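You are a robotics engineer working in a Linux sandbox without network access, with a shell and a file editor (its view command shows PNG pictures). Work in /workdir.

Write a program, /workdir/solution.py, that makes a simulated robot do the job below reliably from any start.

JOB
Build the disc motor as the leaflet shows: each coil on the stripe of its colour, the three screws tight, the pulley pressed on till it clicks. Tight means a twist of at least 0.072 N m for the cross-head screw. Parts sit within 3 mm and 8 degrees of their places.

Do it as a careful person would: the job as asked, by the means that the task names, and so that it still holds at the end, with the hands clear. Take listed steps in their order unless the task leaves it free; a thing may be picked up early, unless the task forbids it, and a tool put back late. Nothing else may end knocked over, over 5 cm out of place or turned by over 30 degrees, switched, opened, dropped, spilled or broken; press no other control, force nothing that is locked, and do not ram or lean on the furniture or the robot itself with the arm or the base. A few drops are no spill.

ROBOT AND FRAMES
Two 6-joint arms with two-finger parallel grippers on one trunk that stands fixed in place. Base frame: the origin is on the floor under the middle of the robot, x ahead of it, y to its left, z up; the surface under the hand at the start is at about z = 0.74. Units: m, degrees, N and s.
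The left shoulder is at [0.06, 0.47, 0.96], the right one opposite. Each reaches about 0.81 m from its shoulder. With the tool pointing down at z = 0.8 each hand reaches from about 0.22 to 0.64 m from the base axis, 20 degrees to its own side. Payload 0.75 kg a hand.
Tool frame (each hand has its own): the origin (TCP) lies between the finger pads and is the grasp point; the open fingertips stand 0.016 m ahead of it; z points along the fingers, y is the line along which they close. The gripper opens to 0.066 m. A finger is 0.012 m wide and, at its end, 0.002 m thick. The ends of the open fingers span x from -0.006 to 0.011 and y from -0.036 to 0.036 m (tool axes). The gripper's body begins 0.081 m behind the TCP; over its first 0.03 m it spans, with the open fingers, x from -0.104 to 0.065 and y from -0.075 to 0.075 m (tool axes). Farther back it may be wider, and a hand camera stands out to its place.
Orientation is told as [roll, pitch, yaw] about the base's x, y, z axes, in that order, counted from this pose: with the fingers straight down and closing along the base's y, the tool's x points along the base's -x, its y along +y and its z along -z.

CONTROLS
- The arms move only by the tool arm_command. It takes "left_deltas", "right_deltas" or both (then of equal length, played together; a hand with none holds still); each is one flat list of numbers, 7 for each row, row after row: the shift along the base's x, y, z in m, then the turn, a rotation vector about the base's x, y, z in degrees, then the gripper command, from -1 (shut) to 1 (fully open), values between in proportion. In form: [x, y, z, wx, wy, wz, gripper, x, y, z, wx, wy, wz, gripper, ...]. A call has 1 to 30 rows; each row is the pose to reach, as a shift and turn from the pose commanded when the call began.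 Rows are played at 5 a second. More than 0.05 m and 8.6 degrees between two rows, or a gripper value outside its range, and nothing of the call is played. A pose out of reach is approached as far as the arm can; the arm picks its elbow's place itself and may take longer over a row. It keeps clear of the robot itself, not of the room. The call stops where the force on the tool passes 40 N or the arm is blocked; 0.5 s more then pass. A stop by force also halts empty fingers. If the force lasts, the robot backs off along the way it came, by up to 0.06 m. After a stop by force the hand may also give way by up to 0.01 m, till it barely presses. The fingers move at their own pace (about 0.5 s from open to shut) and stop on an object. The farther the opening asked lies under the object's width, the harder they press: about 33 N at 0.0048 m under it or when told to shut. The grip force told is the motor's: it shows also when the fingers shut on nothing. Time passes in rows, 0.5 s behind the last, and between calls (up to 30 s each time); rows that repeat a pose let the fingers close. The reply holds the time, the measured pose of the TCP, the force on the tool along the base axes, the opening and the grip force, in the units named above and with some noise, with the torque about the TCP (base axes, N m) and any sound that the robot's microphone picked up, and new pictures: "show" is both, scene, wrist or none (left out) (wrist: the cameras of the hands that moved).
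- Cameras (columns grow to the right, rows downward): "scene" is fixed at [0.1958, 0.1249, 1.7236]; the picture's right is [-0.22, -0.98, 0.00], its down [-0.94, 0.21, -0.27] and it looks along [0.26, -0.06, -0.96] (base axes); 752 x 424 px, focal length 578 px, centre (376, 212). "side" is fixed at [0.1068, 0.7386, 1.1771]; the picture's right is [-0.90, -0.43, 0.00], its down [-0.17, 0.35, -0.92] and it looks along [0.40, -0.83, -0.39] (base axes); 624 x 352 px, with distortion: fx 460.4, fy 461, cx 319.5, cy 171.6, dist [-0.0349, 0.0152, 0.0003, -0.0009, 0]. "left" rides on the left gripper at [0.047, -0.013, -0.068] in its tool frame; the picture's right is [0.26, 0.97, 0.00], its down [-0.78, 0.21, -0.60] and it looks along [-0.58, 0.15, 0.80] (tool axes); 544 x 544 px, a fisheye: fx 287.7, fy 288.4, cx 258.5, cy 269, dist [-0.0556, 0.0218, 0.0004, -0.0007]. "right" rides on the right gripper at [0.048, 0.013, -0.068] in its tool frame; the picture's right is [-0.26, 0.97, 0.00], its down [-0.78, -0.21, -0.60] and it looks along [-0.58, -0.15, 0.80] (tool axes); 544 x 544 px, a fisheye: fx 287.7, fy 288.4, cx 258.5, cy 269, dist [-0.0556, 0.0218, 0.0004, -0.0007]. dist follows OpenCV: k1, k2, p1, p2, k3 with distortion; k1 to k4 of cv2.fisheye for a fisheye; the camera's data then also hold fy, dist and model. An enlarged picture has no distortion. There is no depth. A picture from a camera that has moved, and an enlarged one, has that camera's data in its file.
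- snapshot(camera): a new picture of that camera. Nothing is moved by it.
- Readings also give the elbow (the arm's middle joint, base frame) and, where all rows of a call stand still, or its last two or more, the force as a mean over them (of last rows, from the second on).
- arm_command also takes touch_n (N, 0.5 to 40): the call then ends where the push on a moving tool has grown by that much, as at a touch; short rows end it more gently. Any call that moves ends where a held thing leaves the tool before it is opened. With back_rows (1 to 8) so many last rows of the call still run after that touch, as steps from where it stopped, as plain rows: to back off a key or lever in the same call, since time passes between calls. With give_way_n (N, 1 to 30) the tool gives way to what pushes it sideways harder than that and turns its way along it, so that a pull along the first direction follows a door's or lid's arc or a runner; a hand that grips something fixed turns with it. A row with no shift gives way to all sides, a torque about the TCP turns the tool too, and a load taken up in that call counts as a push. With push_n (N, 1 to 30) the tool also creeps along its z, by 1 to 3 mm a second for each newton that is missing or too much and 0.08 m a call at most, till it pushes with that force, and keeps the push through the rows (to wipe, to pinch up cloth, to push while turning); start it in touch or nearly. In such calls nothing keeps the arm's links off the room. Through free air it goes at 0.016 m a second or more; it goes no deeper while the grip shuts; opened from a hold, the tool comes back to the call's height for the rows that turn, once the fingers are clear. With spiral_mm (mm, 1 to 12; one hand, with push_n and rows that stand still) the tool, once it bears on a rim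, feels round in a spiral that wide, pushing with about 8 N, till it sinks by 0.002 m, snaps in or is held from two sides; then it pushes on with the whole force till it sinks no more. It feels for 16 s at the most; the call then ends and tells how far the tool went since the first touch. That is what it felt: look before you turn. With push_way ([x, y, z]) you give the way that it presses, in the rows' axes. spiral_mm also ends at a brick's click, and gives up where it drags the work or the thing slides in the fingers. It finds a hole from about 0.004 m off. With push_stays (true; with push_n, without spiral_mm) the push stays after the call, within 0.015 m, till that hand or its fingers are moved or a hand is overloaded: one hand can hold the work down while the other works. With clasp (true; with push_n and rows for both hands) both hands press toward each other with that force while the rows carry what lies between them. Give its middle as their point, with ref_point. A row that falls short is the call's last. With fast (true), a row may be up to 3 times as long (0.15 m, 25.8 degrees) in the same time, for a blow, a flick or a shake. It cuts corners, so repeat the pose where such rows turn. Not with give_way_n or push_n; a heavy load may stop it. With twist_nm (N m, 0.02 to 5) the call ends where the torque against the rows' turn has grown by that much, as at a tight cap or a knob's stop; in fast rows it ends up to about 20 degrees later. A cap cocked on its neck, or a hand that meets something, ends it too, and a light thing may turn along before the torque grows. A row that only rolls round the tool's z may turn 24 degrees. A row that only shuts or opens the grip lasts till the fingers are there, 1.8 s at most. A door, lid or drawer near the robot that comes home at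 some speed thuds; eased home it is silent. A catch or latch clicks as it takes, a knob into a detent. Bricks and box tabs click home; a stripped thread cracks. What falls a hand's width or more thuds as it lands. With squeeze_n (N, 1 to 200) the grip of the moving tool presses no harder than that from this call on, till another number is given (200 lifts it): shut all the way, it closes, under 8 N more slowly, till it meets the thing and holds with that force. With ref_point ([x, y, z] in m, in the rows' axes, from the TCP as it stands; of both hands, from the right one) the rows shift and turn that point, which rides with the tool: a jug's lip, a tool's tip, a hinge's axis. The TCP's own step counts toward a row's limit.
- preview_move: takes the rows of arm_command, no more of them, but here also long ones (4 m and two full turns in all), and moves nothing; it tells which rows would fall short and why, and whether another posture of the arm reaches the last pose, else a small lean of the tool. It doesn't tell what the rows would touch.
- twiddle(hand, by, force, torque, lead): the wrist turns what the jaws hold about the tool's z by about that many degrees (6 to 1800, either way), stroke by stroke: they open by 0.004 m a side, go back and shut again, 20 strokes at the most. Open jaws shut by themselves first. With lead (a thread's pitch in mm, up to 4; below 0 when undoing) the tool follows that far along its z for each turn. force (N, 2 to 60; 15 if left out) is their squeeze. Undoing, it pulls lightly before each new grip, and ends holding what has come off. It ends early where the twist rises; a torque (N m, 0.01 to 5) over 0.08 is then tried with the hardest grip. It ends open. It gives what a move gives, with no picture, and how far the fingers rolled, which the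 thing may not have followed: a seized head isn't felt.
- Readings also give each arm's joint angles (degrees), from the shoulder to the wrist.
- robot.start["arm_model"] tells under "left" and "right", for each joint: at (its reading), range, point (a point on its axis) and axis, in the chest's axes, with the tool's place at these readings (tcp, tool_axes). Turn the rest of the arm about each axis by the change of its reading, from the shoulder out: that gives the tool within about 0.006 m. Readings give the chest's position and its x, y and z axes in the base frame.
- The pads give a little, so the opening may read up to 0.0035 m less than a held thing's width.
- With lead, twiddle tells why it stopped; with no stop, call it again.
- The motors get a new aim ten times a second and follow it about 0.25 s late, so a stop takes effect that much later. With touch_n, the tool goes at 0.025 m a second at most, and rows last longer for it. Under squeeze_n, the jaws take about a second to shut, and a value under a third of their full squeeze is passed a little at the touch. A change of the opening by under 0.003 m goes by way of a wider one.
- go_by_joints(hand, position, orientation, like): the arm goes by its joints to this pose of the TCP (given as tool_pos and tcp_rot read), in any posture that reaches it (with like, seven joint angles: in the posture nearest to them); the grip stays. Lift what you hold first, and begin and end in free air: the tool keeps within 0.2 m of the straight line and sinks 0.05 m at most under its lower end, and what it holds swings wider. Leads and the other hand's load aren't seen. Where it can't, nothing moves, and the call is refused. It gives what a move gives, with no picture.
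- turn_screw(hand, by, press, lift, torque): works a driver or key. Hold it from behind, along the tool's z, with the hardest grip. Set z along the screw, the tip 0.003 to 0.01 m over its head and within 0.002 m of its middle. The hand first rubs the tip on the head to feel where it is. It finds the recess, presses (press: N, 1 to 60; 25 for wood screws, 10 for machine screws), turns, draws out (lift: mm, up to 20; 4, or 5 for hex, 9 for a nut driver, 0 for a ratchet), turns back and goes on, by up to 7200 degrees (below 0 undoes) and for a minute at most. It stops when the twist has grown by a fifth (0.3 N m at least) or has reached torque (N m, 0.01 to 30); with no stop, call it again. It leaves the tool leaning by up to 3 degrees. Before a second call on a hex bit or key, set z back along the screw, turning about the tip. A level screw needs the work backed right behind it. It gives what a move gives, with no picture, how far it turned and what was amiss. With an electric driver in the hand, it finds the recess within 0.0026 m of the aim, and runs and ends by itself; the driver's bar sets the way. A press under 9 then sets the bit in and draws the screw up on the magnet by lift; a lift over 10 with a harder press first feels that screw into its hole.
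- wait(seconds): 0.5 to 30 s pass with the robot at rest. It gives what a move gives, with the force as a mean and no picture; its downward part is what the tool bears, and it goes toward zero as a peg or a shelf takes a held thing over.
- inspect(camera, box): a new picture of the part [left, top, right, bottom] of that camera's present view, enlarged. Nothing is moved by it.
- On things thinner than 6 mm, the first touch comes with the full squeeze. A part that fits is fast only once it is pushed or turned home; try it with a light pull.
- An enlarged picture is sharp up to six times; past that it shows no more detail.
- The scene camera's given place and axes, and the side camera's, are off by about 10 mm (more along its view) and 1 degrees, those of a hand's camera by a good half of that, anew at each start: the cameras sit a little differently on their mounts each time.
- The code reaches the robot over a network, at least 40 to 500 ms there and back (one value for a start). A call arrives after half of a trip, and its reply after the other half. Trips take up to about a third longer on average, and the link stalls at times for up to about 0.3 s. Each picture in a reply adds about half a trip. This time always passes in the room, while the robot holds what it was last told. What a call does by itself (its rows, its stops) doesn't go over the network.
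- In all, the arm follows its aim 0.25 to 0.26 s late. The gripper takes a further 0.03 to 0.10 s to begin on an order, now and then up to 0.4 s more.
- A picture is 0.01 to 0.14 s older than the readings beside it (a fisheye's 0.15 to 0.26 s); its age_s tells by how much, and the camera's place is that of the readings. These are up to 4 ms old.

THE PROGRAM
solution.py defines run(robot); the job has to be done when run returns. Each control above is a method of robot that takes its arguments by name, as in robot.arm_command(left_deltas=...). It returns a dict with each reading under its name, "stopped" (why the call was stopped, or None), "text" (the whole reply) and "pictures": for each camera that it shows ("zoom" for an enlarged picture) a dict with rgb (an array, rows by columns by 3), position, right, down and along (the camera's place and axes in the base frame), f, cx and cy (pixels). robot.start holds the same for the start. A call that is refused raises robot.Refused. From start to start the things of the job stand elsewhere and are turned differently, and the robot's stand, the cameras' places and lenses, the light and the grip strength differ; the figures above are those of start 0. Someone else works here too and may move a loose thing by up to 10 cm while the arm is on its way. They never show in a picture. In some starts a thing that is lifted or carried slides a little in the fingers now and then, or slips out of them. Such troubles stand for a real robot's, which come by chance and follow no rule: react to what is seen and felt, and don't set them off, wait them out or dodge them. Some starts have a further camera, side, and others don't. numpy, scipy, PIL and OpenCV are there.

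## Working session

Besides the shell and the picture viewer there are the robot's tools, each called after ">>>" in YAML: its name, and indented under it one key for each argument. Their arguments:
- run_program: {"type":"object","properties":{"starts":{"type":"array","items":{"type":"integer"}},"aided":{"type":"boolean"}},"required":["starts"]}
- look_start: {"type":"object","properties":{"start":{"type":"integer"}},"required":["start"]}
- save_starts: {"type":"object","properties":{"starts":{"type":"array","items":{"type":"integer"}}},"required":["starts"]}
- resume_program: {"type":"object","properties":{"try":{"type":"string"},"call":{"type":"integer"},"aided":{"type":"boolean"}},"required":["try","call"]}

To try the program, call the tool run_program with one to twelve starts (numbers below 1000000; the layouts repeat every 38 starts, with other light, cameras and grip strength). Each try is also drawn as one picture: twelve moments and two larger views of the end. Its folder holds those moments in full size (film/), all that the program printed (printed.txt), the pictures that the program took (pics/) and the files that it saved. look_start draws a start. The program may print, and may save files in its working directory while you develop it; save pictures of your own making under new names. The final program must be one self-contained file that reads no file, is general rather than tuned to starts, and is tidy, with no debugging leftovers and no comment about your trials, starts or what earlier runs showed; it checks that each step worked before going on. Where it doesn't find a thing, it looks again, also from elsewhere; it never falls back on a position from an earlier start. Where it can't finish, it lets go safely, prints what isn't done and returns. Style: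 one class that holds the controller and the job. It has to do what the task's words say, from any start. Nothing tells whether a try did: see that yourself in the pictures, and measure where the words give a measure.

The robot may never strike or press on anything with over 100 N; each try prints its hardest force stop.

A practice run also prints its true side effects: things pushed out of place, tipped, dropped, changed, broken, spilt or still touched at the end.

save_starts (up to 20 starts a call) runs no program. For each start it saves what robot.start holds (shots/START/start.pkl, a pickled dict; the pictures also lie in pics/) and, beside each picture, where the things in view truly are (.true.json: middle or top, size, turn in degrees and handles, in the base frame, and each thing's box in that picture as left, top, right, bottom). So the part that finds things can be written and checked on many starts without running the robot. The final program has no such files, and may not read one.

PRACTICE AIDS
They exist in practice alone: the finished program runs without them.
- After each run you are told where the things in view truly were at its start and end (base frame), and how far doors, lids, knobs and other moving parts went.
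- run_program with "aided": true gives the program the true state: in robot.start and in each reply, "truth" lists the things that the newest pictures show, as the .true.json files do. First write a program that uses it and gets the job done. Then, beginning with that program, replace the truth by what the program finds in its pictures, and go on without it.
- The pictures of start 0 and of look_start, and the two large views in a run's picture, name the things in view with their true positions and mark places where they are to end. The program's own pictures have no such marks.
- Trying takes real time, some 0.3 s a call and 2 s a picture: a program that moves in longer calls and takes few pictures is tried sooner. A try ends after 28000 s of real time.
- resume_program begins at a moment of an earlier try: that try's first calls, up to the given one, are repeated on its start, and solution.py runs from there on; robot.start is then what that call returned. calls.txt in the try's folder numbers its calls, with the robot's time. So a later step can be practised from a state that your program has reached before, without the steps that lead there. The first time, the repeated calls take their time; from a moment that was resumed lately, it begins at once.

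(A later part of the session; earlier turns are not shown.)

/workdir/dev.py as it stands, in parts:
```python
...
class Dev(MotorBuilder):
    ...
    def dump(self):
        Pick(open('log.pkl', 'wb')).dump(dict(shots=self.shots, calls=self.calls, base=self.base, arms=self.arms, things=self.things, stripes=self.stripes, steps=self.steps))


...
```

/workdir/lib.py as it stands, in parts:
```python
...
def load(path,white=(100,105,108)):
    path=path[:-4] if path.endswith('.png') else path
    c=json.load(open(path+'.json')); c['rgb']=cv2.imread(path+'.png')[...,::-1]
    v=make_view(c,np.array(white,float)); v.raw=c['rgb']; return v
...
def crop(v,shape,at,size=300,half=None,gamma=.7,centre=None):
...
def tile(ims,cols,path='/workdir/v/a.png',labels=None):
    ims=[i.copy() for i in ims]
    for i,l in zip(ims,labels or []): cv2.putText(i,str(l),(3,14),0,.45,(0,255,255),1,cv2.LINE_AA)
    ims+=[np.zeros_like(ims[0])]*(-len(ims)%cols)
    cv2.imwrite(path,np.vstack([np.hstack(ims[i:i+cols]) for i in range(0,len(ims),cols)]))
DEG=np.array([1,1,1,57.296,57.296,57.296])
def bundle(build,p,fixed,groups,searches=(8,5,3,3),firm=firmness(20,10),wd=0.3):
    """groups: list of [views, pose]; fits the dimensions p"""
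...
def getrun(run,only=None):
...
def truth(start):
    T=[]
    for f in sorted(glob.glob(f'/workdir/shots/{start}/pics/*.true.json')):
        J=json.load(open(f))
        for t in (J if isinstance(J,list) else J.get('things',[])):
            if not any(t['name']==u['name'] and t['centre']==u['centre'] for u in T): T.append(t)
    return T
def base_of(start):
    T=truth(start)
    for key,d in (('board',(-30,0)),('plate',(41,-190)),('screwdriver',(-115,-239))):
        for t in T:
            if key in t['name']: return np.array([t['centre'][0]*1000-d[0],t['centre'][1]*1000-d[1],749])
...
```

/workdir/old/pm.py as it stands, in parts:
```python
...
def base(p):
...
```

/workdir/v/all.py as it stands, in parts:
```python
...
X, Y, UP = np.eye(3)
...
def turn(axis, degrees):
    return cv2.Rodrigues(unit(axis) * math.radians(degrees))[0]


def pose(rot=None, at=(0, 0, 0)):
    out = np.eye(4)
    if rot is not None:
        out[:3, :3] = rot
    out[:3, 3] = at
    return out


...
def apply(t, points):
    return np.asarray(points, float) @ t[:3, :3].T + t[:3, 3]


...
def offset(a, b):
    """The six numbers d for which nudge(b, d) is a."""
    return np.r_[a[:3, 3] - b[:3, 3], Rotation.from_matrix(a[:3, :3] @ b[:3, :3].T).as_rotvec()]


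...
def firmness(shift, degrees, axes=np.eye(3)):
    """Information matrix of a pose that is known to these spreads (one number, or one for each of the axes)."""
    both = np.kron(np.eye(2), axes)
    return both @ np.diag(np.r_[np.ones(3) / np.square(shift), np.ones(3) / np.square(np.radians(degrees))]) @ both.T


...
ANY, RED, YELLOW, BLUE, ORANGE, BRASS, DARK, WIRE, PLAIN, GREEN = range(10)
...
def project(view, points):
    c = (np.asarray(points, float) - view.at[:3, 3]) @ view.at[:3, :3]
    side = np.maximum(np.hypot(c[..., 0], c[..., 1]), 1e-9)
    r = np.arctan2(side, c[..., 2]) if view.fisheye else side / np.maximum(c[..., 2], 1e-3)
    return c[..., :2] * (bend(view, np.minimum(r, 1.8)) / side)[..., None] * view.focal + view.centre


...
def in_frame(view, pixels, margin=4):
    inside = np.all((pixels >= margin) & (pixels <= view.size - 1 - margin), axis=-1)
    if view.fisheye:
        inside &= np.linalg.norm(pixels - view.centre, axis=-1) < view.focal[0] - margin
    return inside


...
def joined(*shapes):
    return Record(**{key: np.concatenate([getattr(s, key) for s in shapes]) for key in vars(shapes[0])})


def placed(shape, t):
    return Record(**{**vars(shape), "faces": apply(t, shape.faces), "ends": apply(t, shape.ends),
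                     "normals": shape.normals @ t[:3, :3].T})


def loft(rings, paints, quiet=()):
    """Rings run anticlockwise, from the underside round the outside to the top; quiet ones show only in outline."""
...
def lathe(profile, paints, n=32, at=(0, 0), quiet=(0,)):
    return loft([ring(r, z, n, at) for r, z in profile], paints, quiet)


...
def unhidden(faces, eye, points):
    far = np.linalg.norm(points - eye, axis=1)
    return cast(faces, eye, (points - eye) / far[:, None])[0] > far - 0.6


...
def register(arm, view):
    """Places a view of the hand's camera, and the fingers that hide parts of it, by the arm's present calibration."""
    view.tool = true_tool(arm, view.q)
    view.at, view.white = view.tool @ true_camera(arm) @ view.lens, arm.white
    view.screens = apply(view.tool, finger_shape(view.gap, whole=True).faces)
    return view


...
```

```bash
cd /workdir; ls start0/pics v runs/029_start9 | head -150; cat runs/029_start9/printed.txt | tail -50; cat shots/0/pics/000_scene.true.json | python3 -c "
import json,sys
J=json.load(sys.stdin)
for t in (J if isinstance(J,list) else J['things']): print(t)"
```

```text
runs/029_start9:
calls.txt
film
film.png
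log.pkl
notes.txt
pic0.pkl
pics
printed.txt
solution.py
state_127.pkl
state_144.pkl
state_168.pkl
state_171.pkl
state_173.pkl
state_239.pkl
state_285.pkl
state_36.pkl
state_63.pkl
state_98.pkl

start0/pics:
000_left.json
000_left.png
000_right.json
000_right.png
000_scene.json
000_scene.png
000_side.json
000_side.png

v:
a.png
all.py
an2.txt
b.png
c.png
d.png
o1.txt
o2.txt
t1.py
t10.py
t2.py
t3.py
t4.py
t5.py
t6.py
t7.py
t8.py
t9.py
truth0.pkl
Traceback (most recent call last):
  File "solution.py", line 1946, in run
    experiment(d)
    ~~~~~~~~~~^^^
  File "solution.py", line 1968, in experiment
    steps(d, (0, 2, 3, 4, 5, 6, 7) if s in (9, 2) else range(8), minutes=22)
    ~~~~~^^^^^^^^^^^^^^^^^^^^^^^^^^^^^^^^^^^^^^^^^^^^^^^^^^^^^^^^^^^^^^^^^^^
  File "solution.py", line 1960, in steps
    for k in which: d.complete(d.steps[k])
                    ~~~~~~~~~~^^^^^^^^^^^^
  File "solution.py", line 1840, in complete
    self.advance(slots)
    ~~~~~~~~~~~~^^^^^^^
  File "solution.py", line 1930, in advance
    if os.path.exists('/workdir/STOP') or time.time() > self.until: raise KeyError('stopped by hand')
                                                                    ^^^^^^^^^^^^^^^^^^^^^^^^^^^^^^^^^
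KeyError: 'stopped by hand'
real 2314 cpu 90 robot 966 calls 482
{'name': 'red coil', 'centre': [0.55, 0.313, 0.749], 'size': [0.026, 0.024, 0.019], 'yaw': 163.0, 'tilt': 0, 'foot_top_z': [0.74, 0.759], 'box': [226, 181, 240, 194]}
{'name': 'yellow coil', 'centre': [0.492, 0.144, 0.758], 'size': [0.026, 0.024, 0.019], 'yaw': -88.0, 'tilt': 0, 'foot_top_z': [0.749, 0.768], 'box': [323, 190, 339, 205]}
{'name': 'blue coil', 'centre': [0.392, -0.222, 0.758], 'size': [0.026, 0.024, 0.019], 'yaw': -176.0, 'tilt': 0, 'foot_top_z': [0.749, 0.768]}
{'name': 'red coil', 'centre': [0.6, 0.035, 0.755], 'size': [0.026, 0.024, 0.019], 'yaw': -7.0, 'tilt': 27, 'foot_top_z': [0.74, 0.77], 'box': [371, 124, 385, 141]}
{'name': 'yellow coil', 'centre': [0.599, -0.107, 0.755], 'size': [0.026, 0.024, 0.019], 'yaw': 131.0, 'tilt': 29, 'foot_top_z': [0.738, 0.772], 'box': [445, 109, 460, 126]}
{'name': 'blue coil', 'centre': [0.311, 0.073, 0.758], 'size': [0.026, 0.024, 0.019], 'yaw': 60.0, 'tilt': 0, 'foot_top_z': [0.749, 0.768], 'box': [385, 280, 401, 297]}
{'name': 'ball bearing', 'centre': [0.415, 0.045, 0.761], 'size': [0.03, 0.03, 0.009], 'yaw': -90.0, 'tilt': 0, 'foot_top_z': [0.757, 0.766], 'box': [386, 219, 404, 236]}
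{'name': 'ball bearing', 'centre': [0.355, 0.045, 0.761], 'size': [0.03, 0.03, 0.009], 'yaw': -90.0, 'tilt': 0, 'foot_top_z': [0.757, 0.766], 'box': [394, 251, 411, 269]}
{'name': 'black magnet rotor', 'centre': [0.376, 0.202, 0.791], 'size': [0.1, 0.1, 0.083], 'yaw': 127.0, 'tilt': 0, 'foot_top_z': [0.749, 0.833], 'box': [281, 246, 340, 296]}
{'name': 'brass spacer sleeve', 'centre': [0.506, 0.229, 0.749], 'size': [0.018, 0.018, 0.013], 'yaw': -176.0, 'tilt': 90, 'foot_top_z': [0.738, 0.76]}
{'name': 'three-armed end plate', 'centre': [0.521, -0.26, 0.768], 'size': [0.131, 0.117, 0.01], 'yaw': -90.0, 'tilt': 0, 'foot_top_z': [0.763, 0.773], 'box': [532, 107, 548, 143]}
{'name': 'cross-head screw', 'centre': [0.416, -0.325, 0.759], 'size': [0.009, 0.009, 0.02], 'yaw': 27.0, 'tilt': 0, 'foot_top_z': [0.749, 0.769]}
{'name': 'cross-head screw', 'centre': [0.32, -0.211, 0.759], 'size': [0.009, 0.009, 0.02], 'yaw': 21.0, 'tilt': 0, 'foot_top_z': [0.749, 0.769]}
{'name': 'cross-head screw', 'centre': [0.292, -0.244, 0.75], 'size': [0.009, 0.009, 0.02], 'yaw': 2.0, 'tilt': 0, 'foot_top_z': [0.74, 0.76]}
{'name': 'orange pulley', 'centre': [0.507, 0.046, 0.757], 'size': [0.032, 0.032, 0.016], 'yaw': -35.0, 'tilt': 0, 'foot_top_z': [0.749, 0.765], 'box': [374, 170, 392, 190]}
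{'name': 'motor kit board', 'centre': [0.45, -0.07, 0.766], 'size': [0.57, 0.28, 0.052], 'yaw': -90.0, 'tilt': 0, 'foot_top_z': [0.74, 0.792], 'box': [284, 98, 620, 308]}
```

View /workdir/start0/pics/000_scene.png

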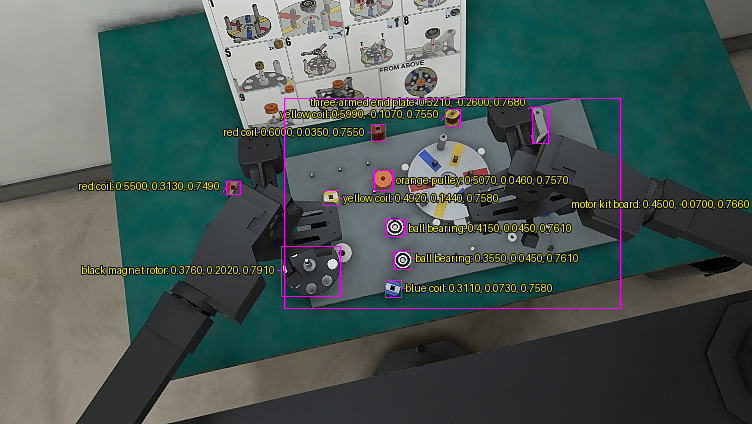

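```bash
cd /workdir; ls runs | head -20; ls runs/001*/pics runs/002*/pics | head -60; grep -h "screwdriver" -r shots/*/pics/*.true.json -l | head -3; python3 - <<'E'
exec(open('/workdir/lib.py').read())
for s in (0,1,2,5,9,16,22):
    b=base_of(s)
    for t in truth(s):
        if 'driver' in t['name']: print(s,t,np.array(t['centre'])*1000-b)
E
```

```text
002_start0
004_start0
005_start0
006_start3
006_start4
006_start5
006_start9
007_start3
007_start9
008_start3
008_start9
009_start3
010_start0
010_start22
010_start5
011_start0
012_start0
013_start0
013_start5
014_start0
runs/002_start0/pics:
001_zoom.png
011_zoom.png
019_zoom.png
shots/1/pics/000_left.true.json
shots/1/pics/000_right.true.json
shots/1/pics/000_scene.true.json
1 {'name': 'stubby screwdriver', 'centre': [0.365, -0.409, 0.797], 'size': [0.095, 0.036, 0.033], 'yaw': -84.0, 'tilt': 83, 'foot_top_z': [0.748, 0.847], 'handles': [[0.365, -0.405, 0.823]], 'box': [-42, 114, -12, 153]} [-115. -239.   48.]
2 {'name': 'stubby screwdriver', 'centre': [0.365, -0.409, 0.797], 'size': [0.095, 0.036, 0.033], 'yaw': -84.0, 'tilt': 83, 'foot_top_z': [0.748, 0.847], 'handles': [[0.365, -0.405, 0.823]]} [-115. -239.   48.]
5 {'name': 'stubby screwdriver', 'centre': [0.415, -0.359, 0.797], 'size': [0.095, 0.036, 0.033], 'yaw': -84.0, 'tilt': 83, 'foot_top_z': [0.748, 0.847], 'handles': [[0.415, -0.355, 0.823]], 'box': [-51, 176, -39, 200]} [-115. -239.   48.]
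9 {'name': 'stubby screwdriver', 'centre': [0.365, -0.208, 0.797], 'size': [0.095, 0.036, 0.033], 'yaw': -84.0, 'tilt': 83, 'foot_top_z': [0.748, 0.847], 'handles': [[0.365, -0.205, 0.823]], 'box': [-17, 96, 26, 141]} [-115. -238.   48.]
22 {'name': 'stubby screwdriver', 'centre': [0.365, -0.459, 0.797], 'size': [0.095, 0.036, 0.033], 'yaw': -84.0, 'tilt': 83, 'foot_top_z': [0.748, 0.847], 'handles': [[0.365, -0.455, 0.823]]} [-115. -239.   48.]ls: cannot access 'runs/001*/pics': No such file or directory
```

```bash
cd /workdir; ls pics; python3 - <<'E'
import cv2,glob
ims=[cv2.imread(f) for f in sorted(glob.glob('/workdir/runs/002_start0/pics/*.png'))]
print([i.shape for i in ims])
E
```

```text
[(350, 624, 3), (424, 752, 3), (544, 544, 3)]
```

View /workdir/runs/002_start0/pics/011_zoom.png

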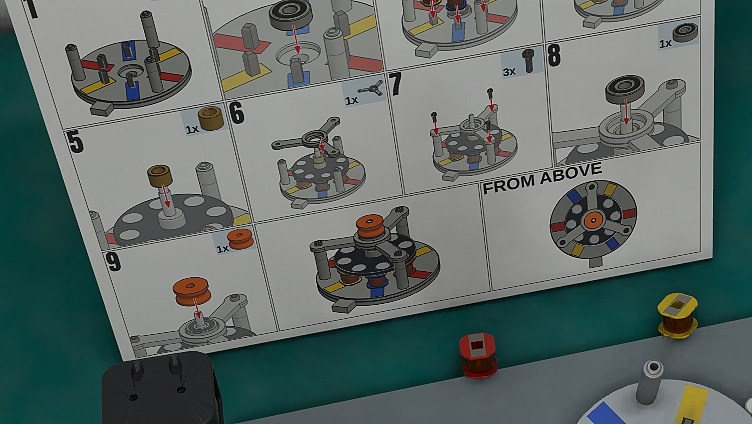

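View /workdir/runs/002_start0/pics/001_zoom.png

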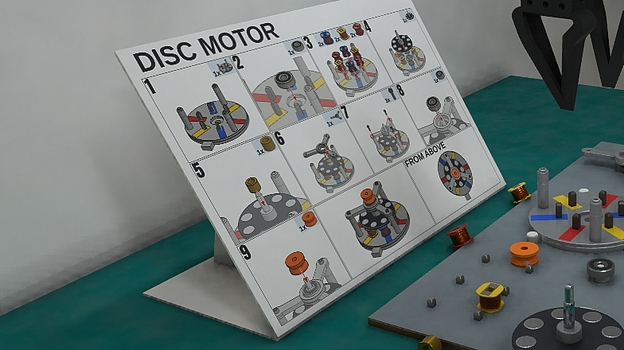

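```bash
cd /workdir; cp -r src old/src_ctx6; cat > v/d1.py <<'E'
exec(open('/workdir/lib.py').read())
ims=[];lab=[]
for run in ('028_start1','028_start22','028_start5','028_start9','028_start16','029_start2'):
    L=getrun(run)
    p=apply(L.base,[-115,-238,52])
    got=[]
    for v in L.views:
        if not v.fisheye: continue
        px=project(v,p)
        if in_frame(v,px,40) and unhidden(v.screens,v.at[:3,3],p[None])[0]:
            got.append((np.linalg.norm(v.at[:3,3]-p),v))
    for d,v in sorted(got,key=lambda a:a[0])[:3]:
        h=v.focal[0]*65/d; c=project(v,p); size=320; sc=size/2/h
        M=np.array([[sc,0,size/2-c[0]*sc],[0,sc,size/2-c[1]*sc]])
        ims.append(cv2.warpAffine(((v.raw[...,::-1]/255.)**.55*255).astype('u1'),M,(size,size),flags=cv2.INTER_CUBIC)); lab.append('%s %d %s'%(run[4:],v.n,(v.at[:3,3]-p).round()))
tile(ims,5,labels=lab)
E
python3 v/d1.py
```

```text
(no output)
```

View /workdir/v/a.png

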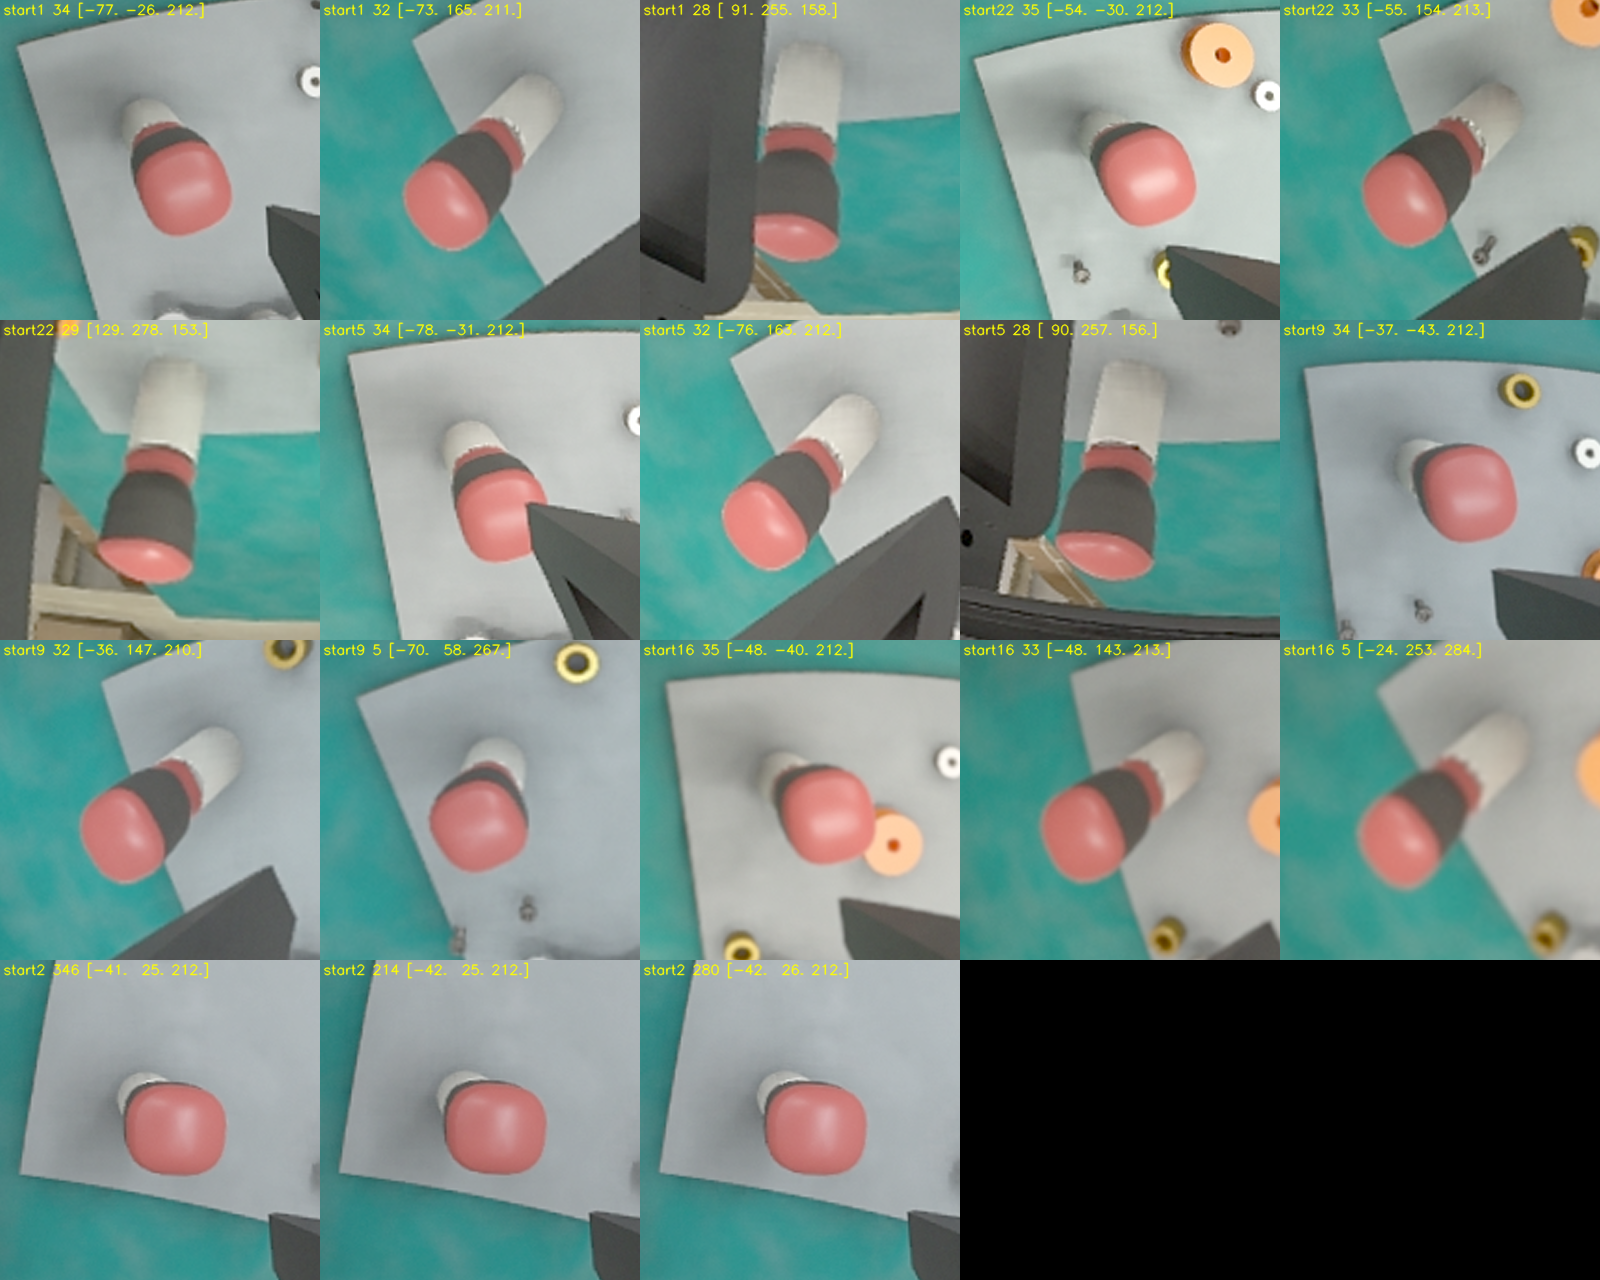

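```bash
cd /workdir; cat > v/d2.py <<'E'
exec(open('/workdir/lib.py').read())
def squircle(a,b,z,e,n=32):
    t=np.arange(n)*2*np.pi/n; w=np.c_[np.cos(t),np.sin(t)]
    r=((abs(w[:,0])/a)**e+(abs(w[:,1])/b)**e)**(-1/e)
    return np.c_[w*r[:,None],np.full(n,float(z))]
def handle(p):
    k=p['k']
    R=[(0.01,p['z0'],2,1),(p['r0'],p['z0'],2,1),(p['r1'],p['z1'],p['e1'],1),(p['r2'],p['z1']+8,p['e2'],k),(p['r3'],p['z1']+18,p['e'],k),(p['r4'],p['z4'],p['e'],k),(p['r5'],p['z4']+3,p['e'],k),(p['r5']*.6,p['z6']-1,p['e'],k),(0.01,p['z6'],2,1)]
    return loft([squircle(r,r*kk,z,e) for r,z,e,kk in R],[RED,RED,DARK,DARK,DARK,RED,RED,RED],(0,3,4,6,7,8))
def build(p):
    h=placed(handle(p),pose(turn(X,-p['lean'])@turn(Y,p['lx'])@turn(UP,p['spin']),(p['tx'],p['ty'],0)))
    return joined(h,lathe([(p['ro'],0),(p['ro'],p['h']),(p['ri'],p['h']),(p['ri'],5)],PLAIN,32))
groups=[]
for run in ('028_start1','028_start22','028_start5','028_start9','028_start16','028_start8','028_start13','028_start14','028_start19','028_start21'):
    L=getrun(run); at=L.base@pose(None,(-115,-240,0)); pt=at[:3,3]+UP*50
    V=[v for v in L.views if v.fisheye and in_frame(v,project(v,pt),40) and np.linalg.norm(v.at[:3,3]-pt)<360 and v.arm.hand=='right']
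    for v in V: register(v.arm,v)
    groups.append([V,at]); print(run,len(V))
p=dict(z0=43,r0=11.5,z1=53,r1=13,e1=2.2,r2=15.5,e2=2.6,r3=17,r4=17,z4=88,r5=15,z6=96,e=3,k=1.0,lean=7,lx=0,spin=0,tx=0,ty=-4,ro=13,ri=10,h=42)
p,poses=bundle(build,p,('ri',),groups,(7,5,4,3,3),firmness(1.5,0.3))
for g,a in zip(groups,poses): print(offset(a,g[1])*DEG)
s=build(p); tile([crop(v,s,a,320,gamma=.55) for g,a in list(zip(groups,poses))[:5] for v in g[0][-3:]],5)
pickle.dump(p,open('v/drv.pkl','wb'))
E
python3 v/d2.py
```

```text
028_start1 3
028_start22 3
028_start5 3
028_start9 4
028_start16 3
028_start8 4
028_start13 4
028_start14 4
028_start19 4
028_start21 4
z0=42.70(0.51) r0=12.63(0.07) z1=55.27(0.42) r1=12.88(0.10) e1=2.70(0.08) r2=15.79(0.04) e2=2.79(0.04) r3=16.49(0.04) r4=16.86(0.02) z4=86.70(0.41) r5=15.80(0.03) z6=95.59(0.42) e=2.68(0.02) k=0.95(0.00) lean=1.01(0.11) lx=-1.07(0.08) spin=9.25(0.24) tx=0.66(0.09) ty=-1.22(0.12) ro=13.88(0.02) h=44.42(0.42)
[-0.42  4.88  0.48  0.16  0.5   0.1 ]
[-0.12  4.93  0.77  0.11  0.54  0.02]
[-1.4   4.96  1.09  0.17  1.58 -0.16]
[0.   4.65 0.58 0.28 0.72 0.16]
[0.2  4.87 0.34 0.06 0.29 0.05]
[-0.37  4.57  0.48  0.06  0.3  -0.01]
[-0.39  4.27  0.95 -0.26  0.47 -0.06]
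[-0.08  4.61  1.22 -0.03  0.91 -0.02]
[-1.09  4.96  1.15 -0.02  0.57 -0.11]
[-0.7   4.99  0.94  0.17  0.41  0.06]
```

View /workdir/v/a.png

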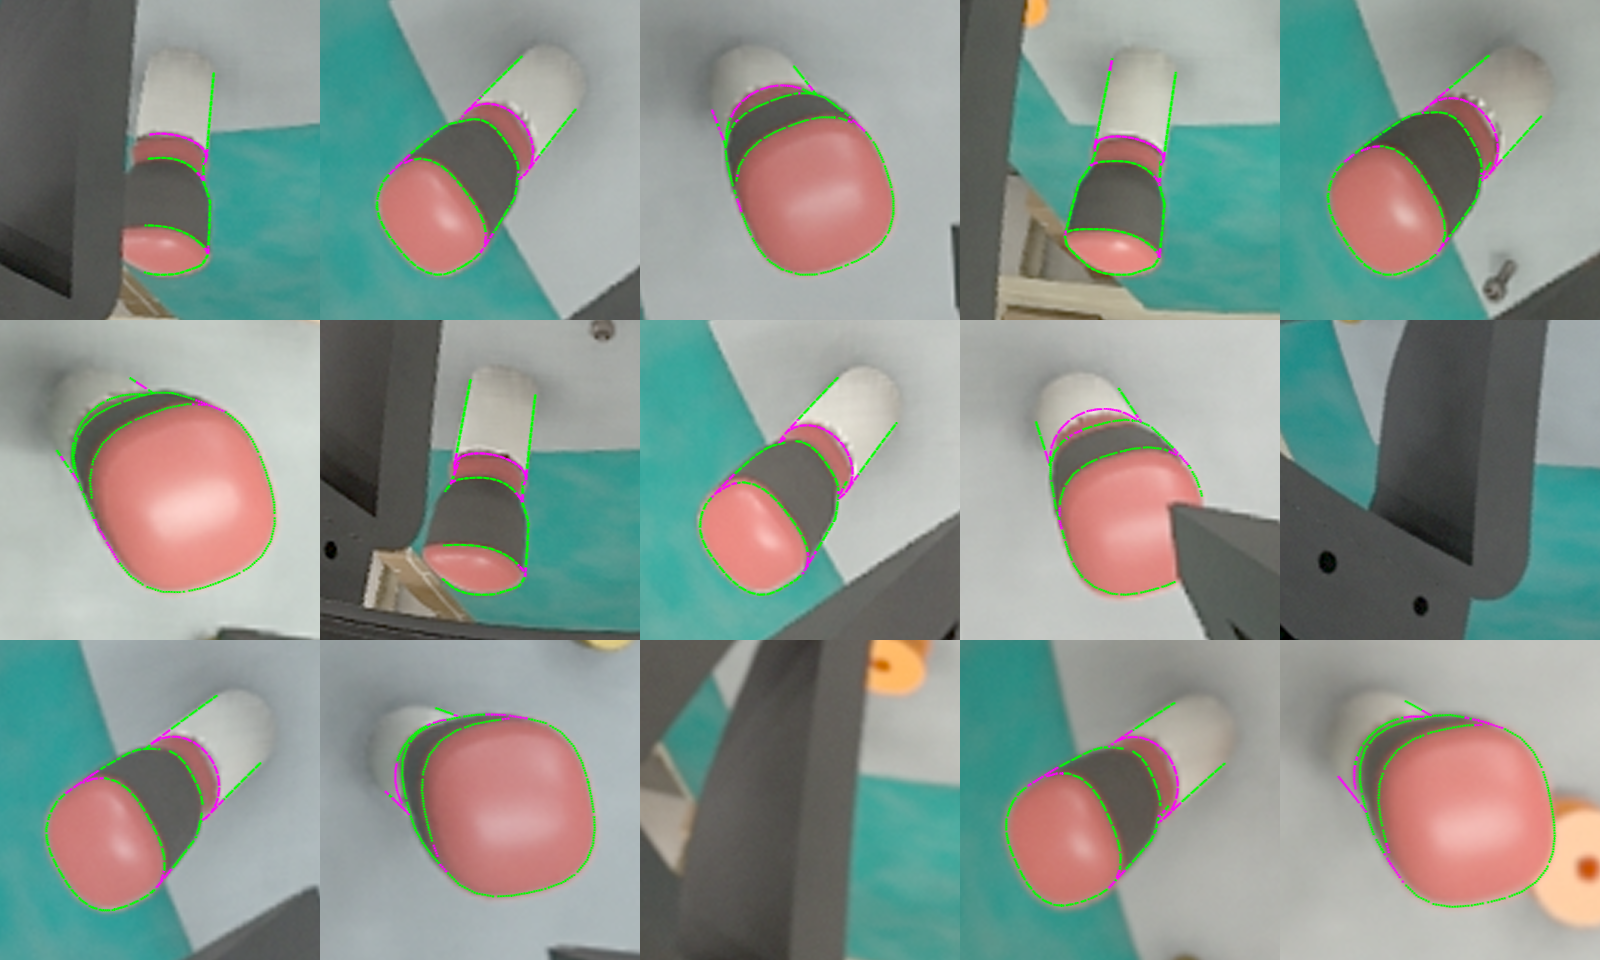

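```bash
cd /workdir; python3 - <<'E'
exec(open('/workdir/lib.py').read())
for r in ('029_start0','029_start1','029_start2','029_start9'):
    L=getrun(r,{-1})
    for n,name,k,rep,aims in L.calls:
        if 'out of reach' in rep['text'] or rep['stopped']:
            hand='left' if 'left_deltas' in k or k.get('hand')=='left' else 'right'
            print(r,n,name,rep['stopped'],[l for l in rep['text'].split('\n') if 'reach' in l],rep[hand+'_joint angles'],rep[hand+'_tool_pos'])
print(L.calls[100][3])
E
cat runs/029_start1/printed.txt | head -30;  cat runs/029_start0/printed.txt | head -20
```

```text
029_start1 275 arm_command None ['left hand out of reach, approached as far as the arm can: row 3 (row 3: joint 2 at its end (1 is at the shoulder); short by 0.01 m and 0.0 degrees)'] [31.4, 70.4, 0.0, 31.9, 5.6, 113.2, -164.9] [0.4603, 0.2047, 0.779]
029_start1 280 arm_command stopped in row 5 (left hand): the force on the tool passed its limit at 40 N (the readings are from after the stop); the commanded pose is now the measured one [] [36.9, 29.3, 0.0, 114.6, -9.9, 21.2, 25.5] [0.4099, 0.223, 0.7577]
029_start1 288 arm_command None ["left hand out of reach, approached as far as the arm can: row 2 (row 2: the arm would meet the robot's body; short by 0.017 m and 0.0 degrees)"] [76.4, 45.4, 0.0, 75.4, -57.2, 70.9, -65.4] [0.3356, 0.0045, 0.8538]
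029_start1 289 arm_command None ["left hand out of reach, approached as far as the arm can: row 10 (row 10: the arm would meet the robot's body; short by 0.008 m and 0.0 degrees)"] [76.5, 45.9, 0.0, 74.7, -57.2, 71.0, -66.0] [0.3356, 0.0031, 0.8521]
{'stopped': None, 'text': '3.44 times; it has an f, cx and cy of its own', '3.44 times; it has an f, cx and cy of its own': ''}
Traceback (most recent call last):
  File "solution.py", line 1946, in run
    experiment(d)
    ~~~~~~~~~~^^^
  File "solution.py", line 1968, in experiment
    steps(d, (0, 2, 3, 4, 5, 6, 7) if s in (9, 2) else range(8), minutes=22)
    ~~~~~^^^^^^^^^^^^^^^^^^^^^^^^^^^^^^^^^^^^^^^^^^^^^^^^^^^^^^^^^^^^^^^^^^^
  File "solution.py", line 1960, in steps
    for k in which: d.complete(d.steps[k])
                    ~~~~~~~~~~^^^^^^^^^^^^
  File "solution.py", line 1840, in complete
    self.advance(slots)
    ~~~~~~~~~~~~^^^^^^^
  File "solution.py", line 1930, in advance
    if os.path.exists('/workdir/STOP') or time.time() > self.until: raise KeyError('stopped by hand')
                                                                    ^^^^^^^^^^^^^^^^^^^^^^^^^^^^^^^^^
KeyError: 'stopped by hand'
real 1379 cpu 226 robot 878 calls 385
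Traceback (most recent call last):
  File "solution.py", line 1946, in run
    experiment(d)
    ~~~~~~~~~~^^^
  File "solution.py", line 1968, in experiment
    steps(d, (0, 2, 3, 4, 5, 6, 7) if s in (9, 2) else range(8), minutes=22)
    ~~~~~^^^^^^^^^^^^^^^^^^^^^^^^^^^^^^^^^^^^^^^^^^^^^^^^^^^^^^^^^^^^^^^^^^^
  File "solution.py", line 1960, in steps
    for k in which: d.complete(d.steps[k])
                    ~~~~~~~~~~^^^^^^^^^^^^
  File "solution.py", line 1844, in complete
    raise RuntimeError("too many setbacks")
RuntimeError: too many setbacks
real 1198 cpu 153 robot 760 calls 383
```

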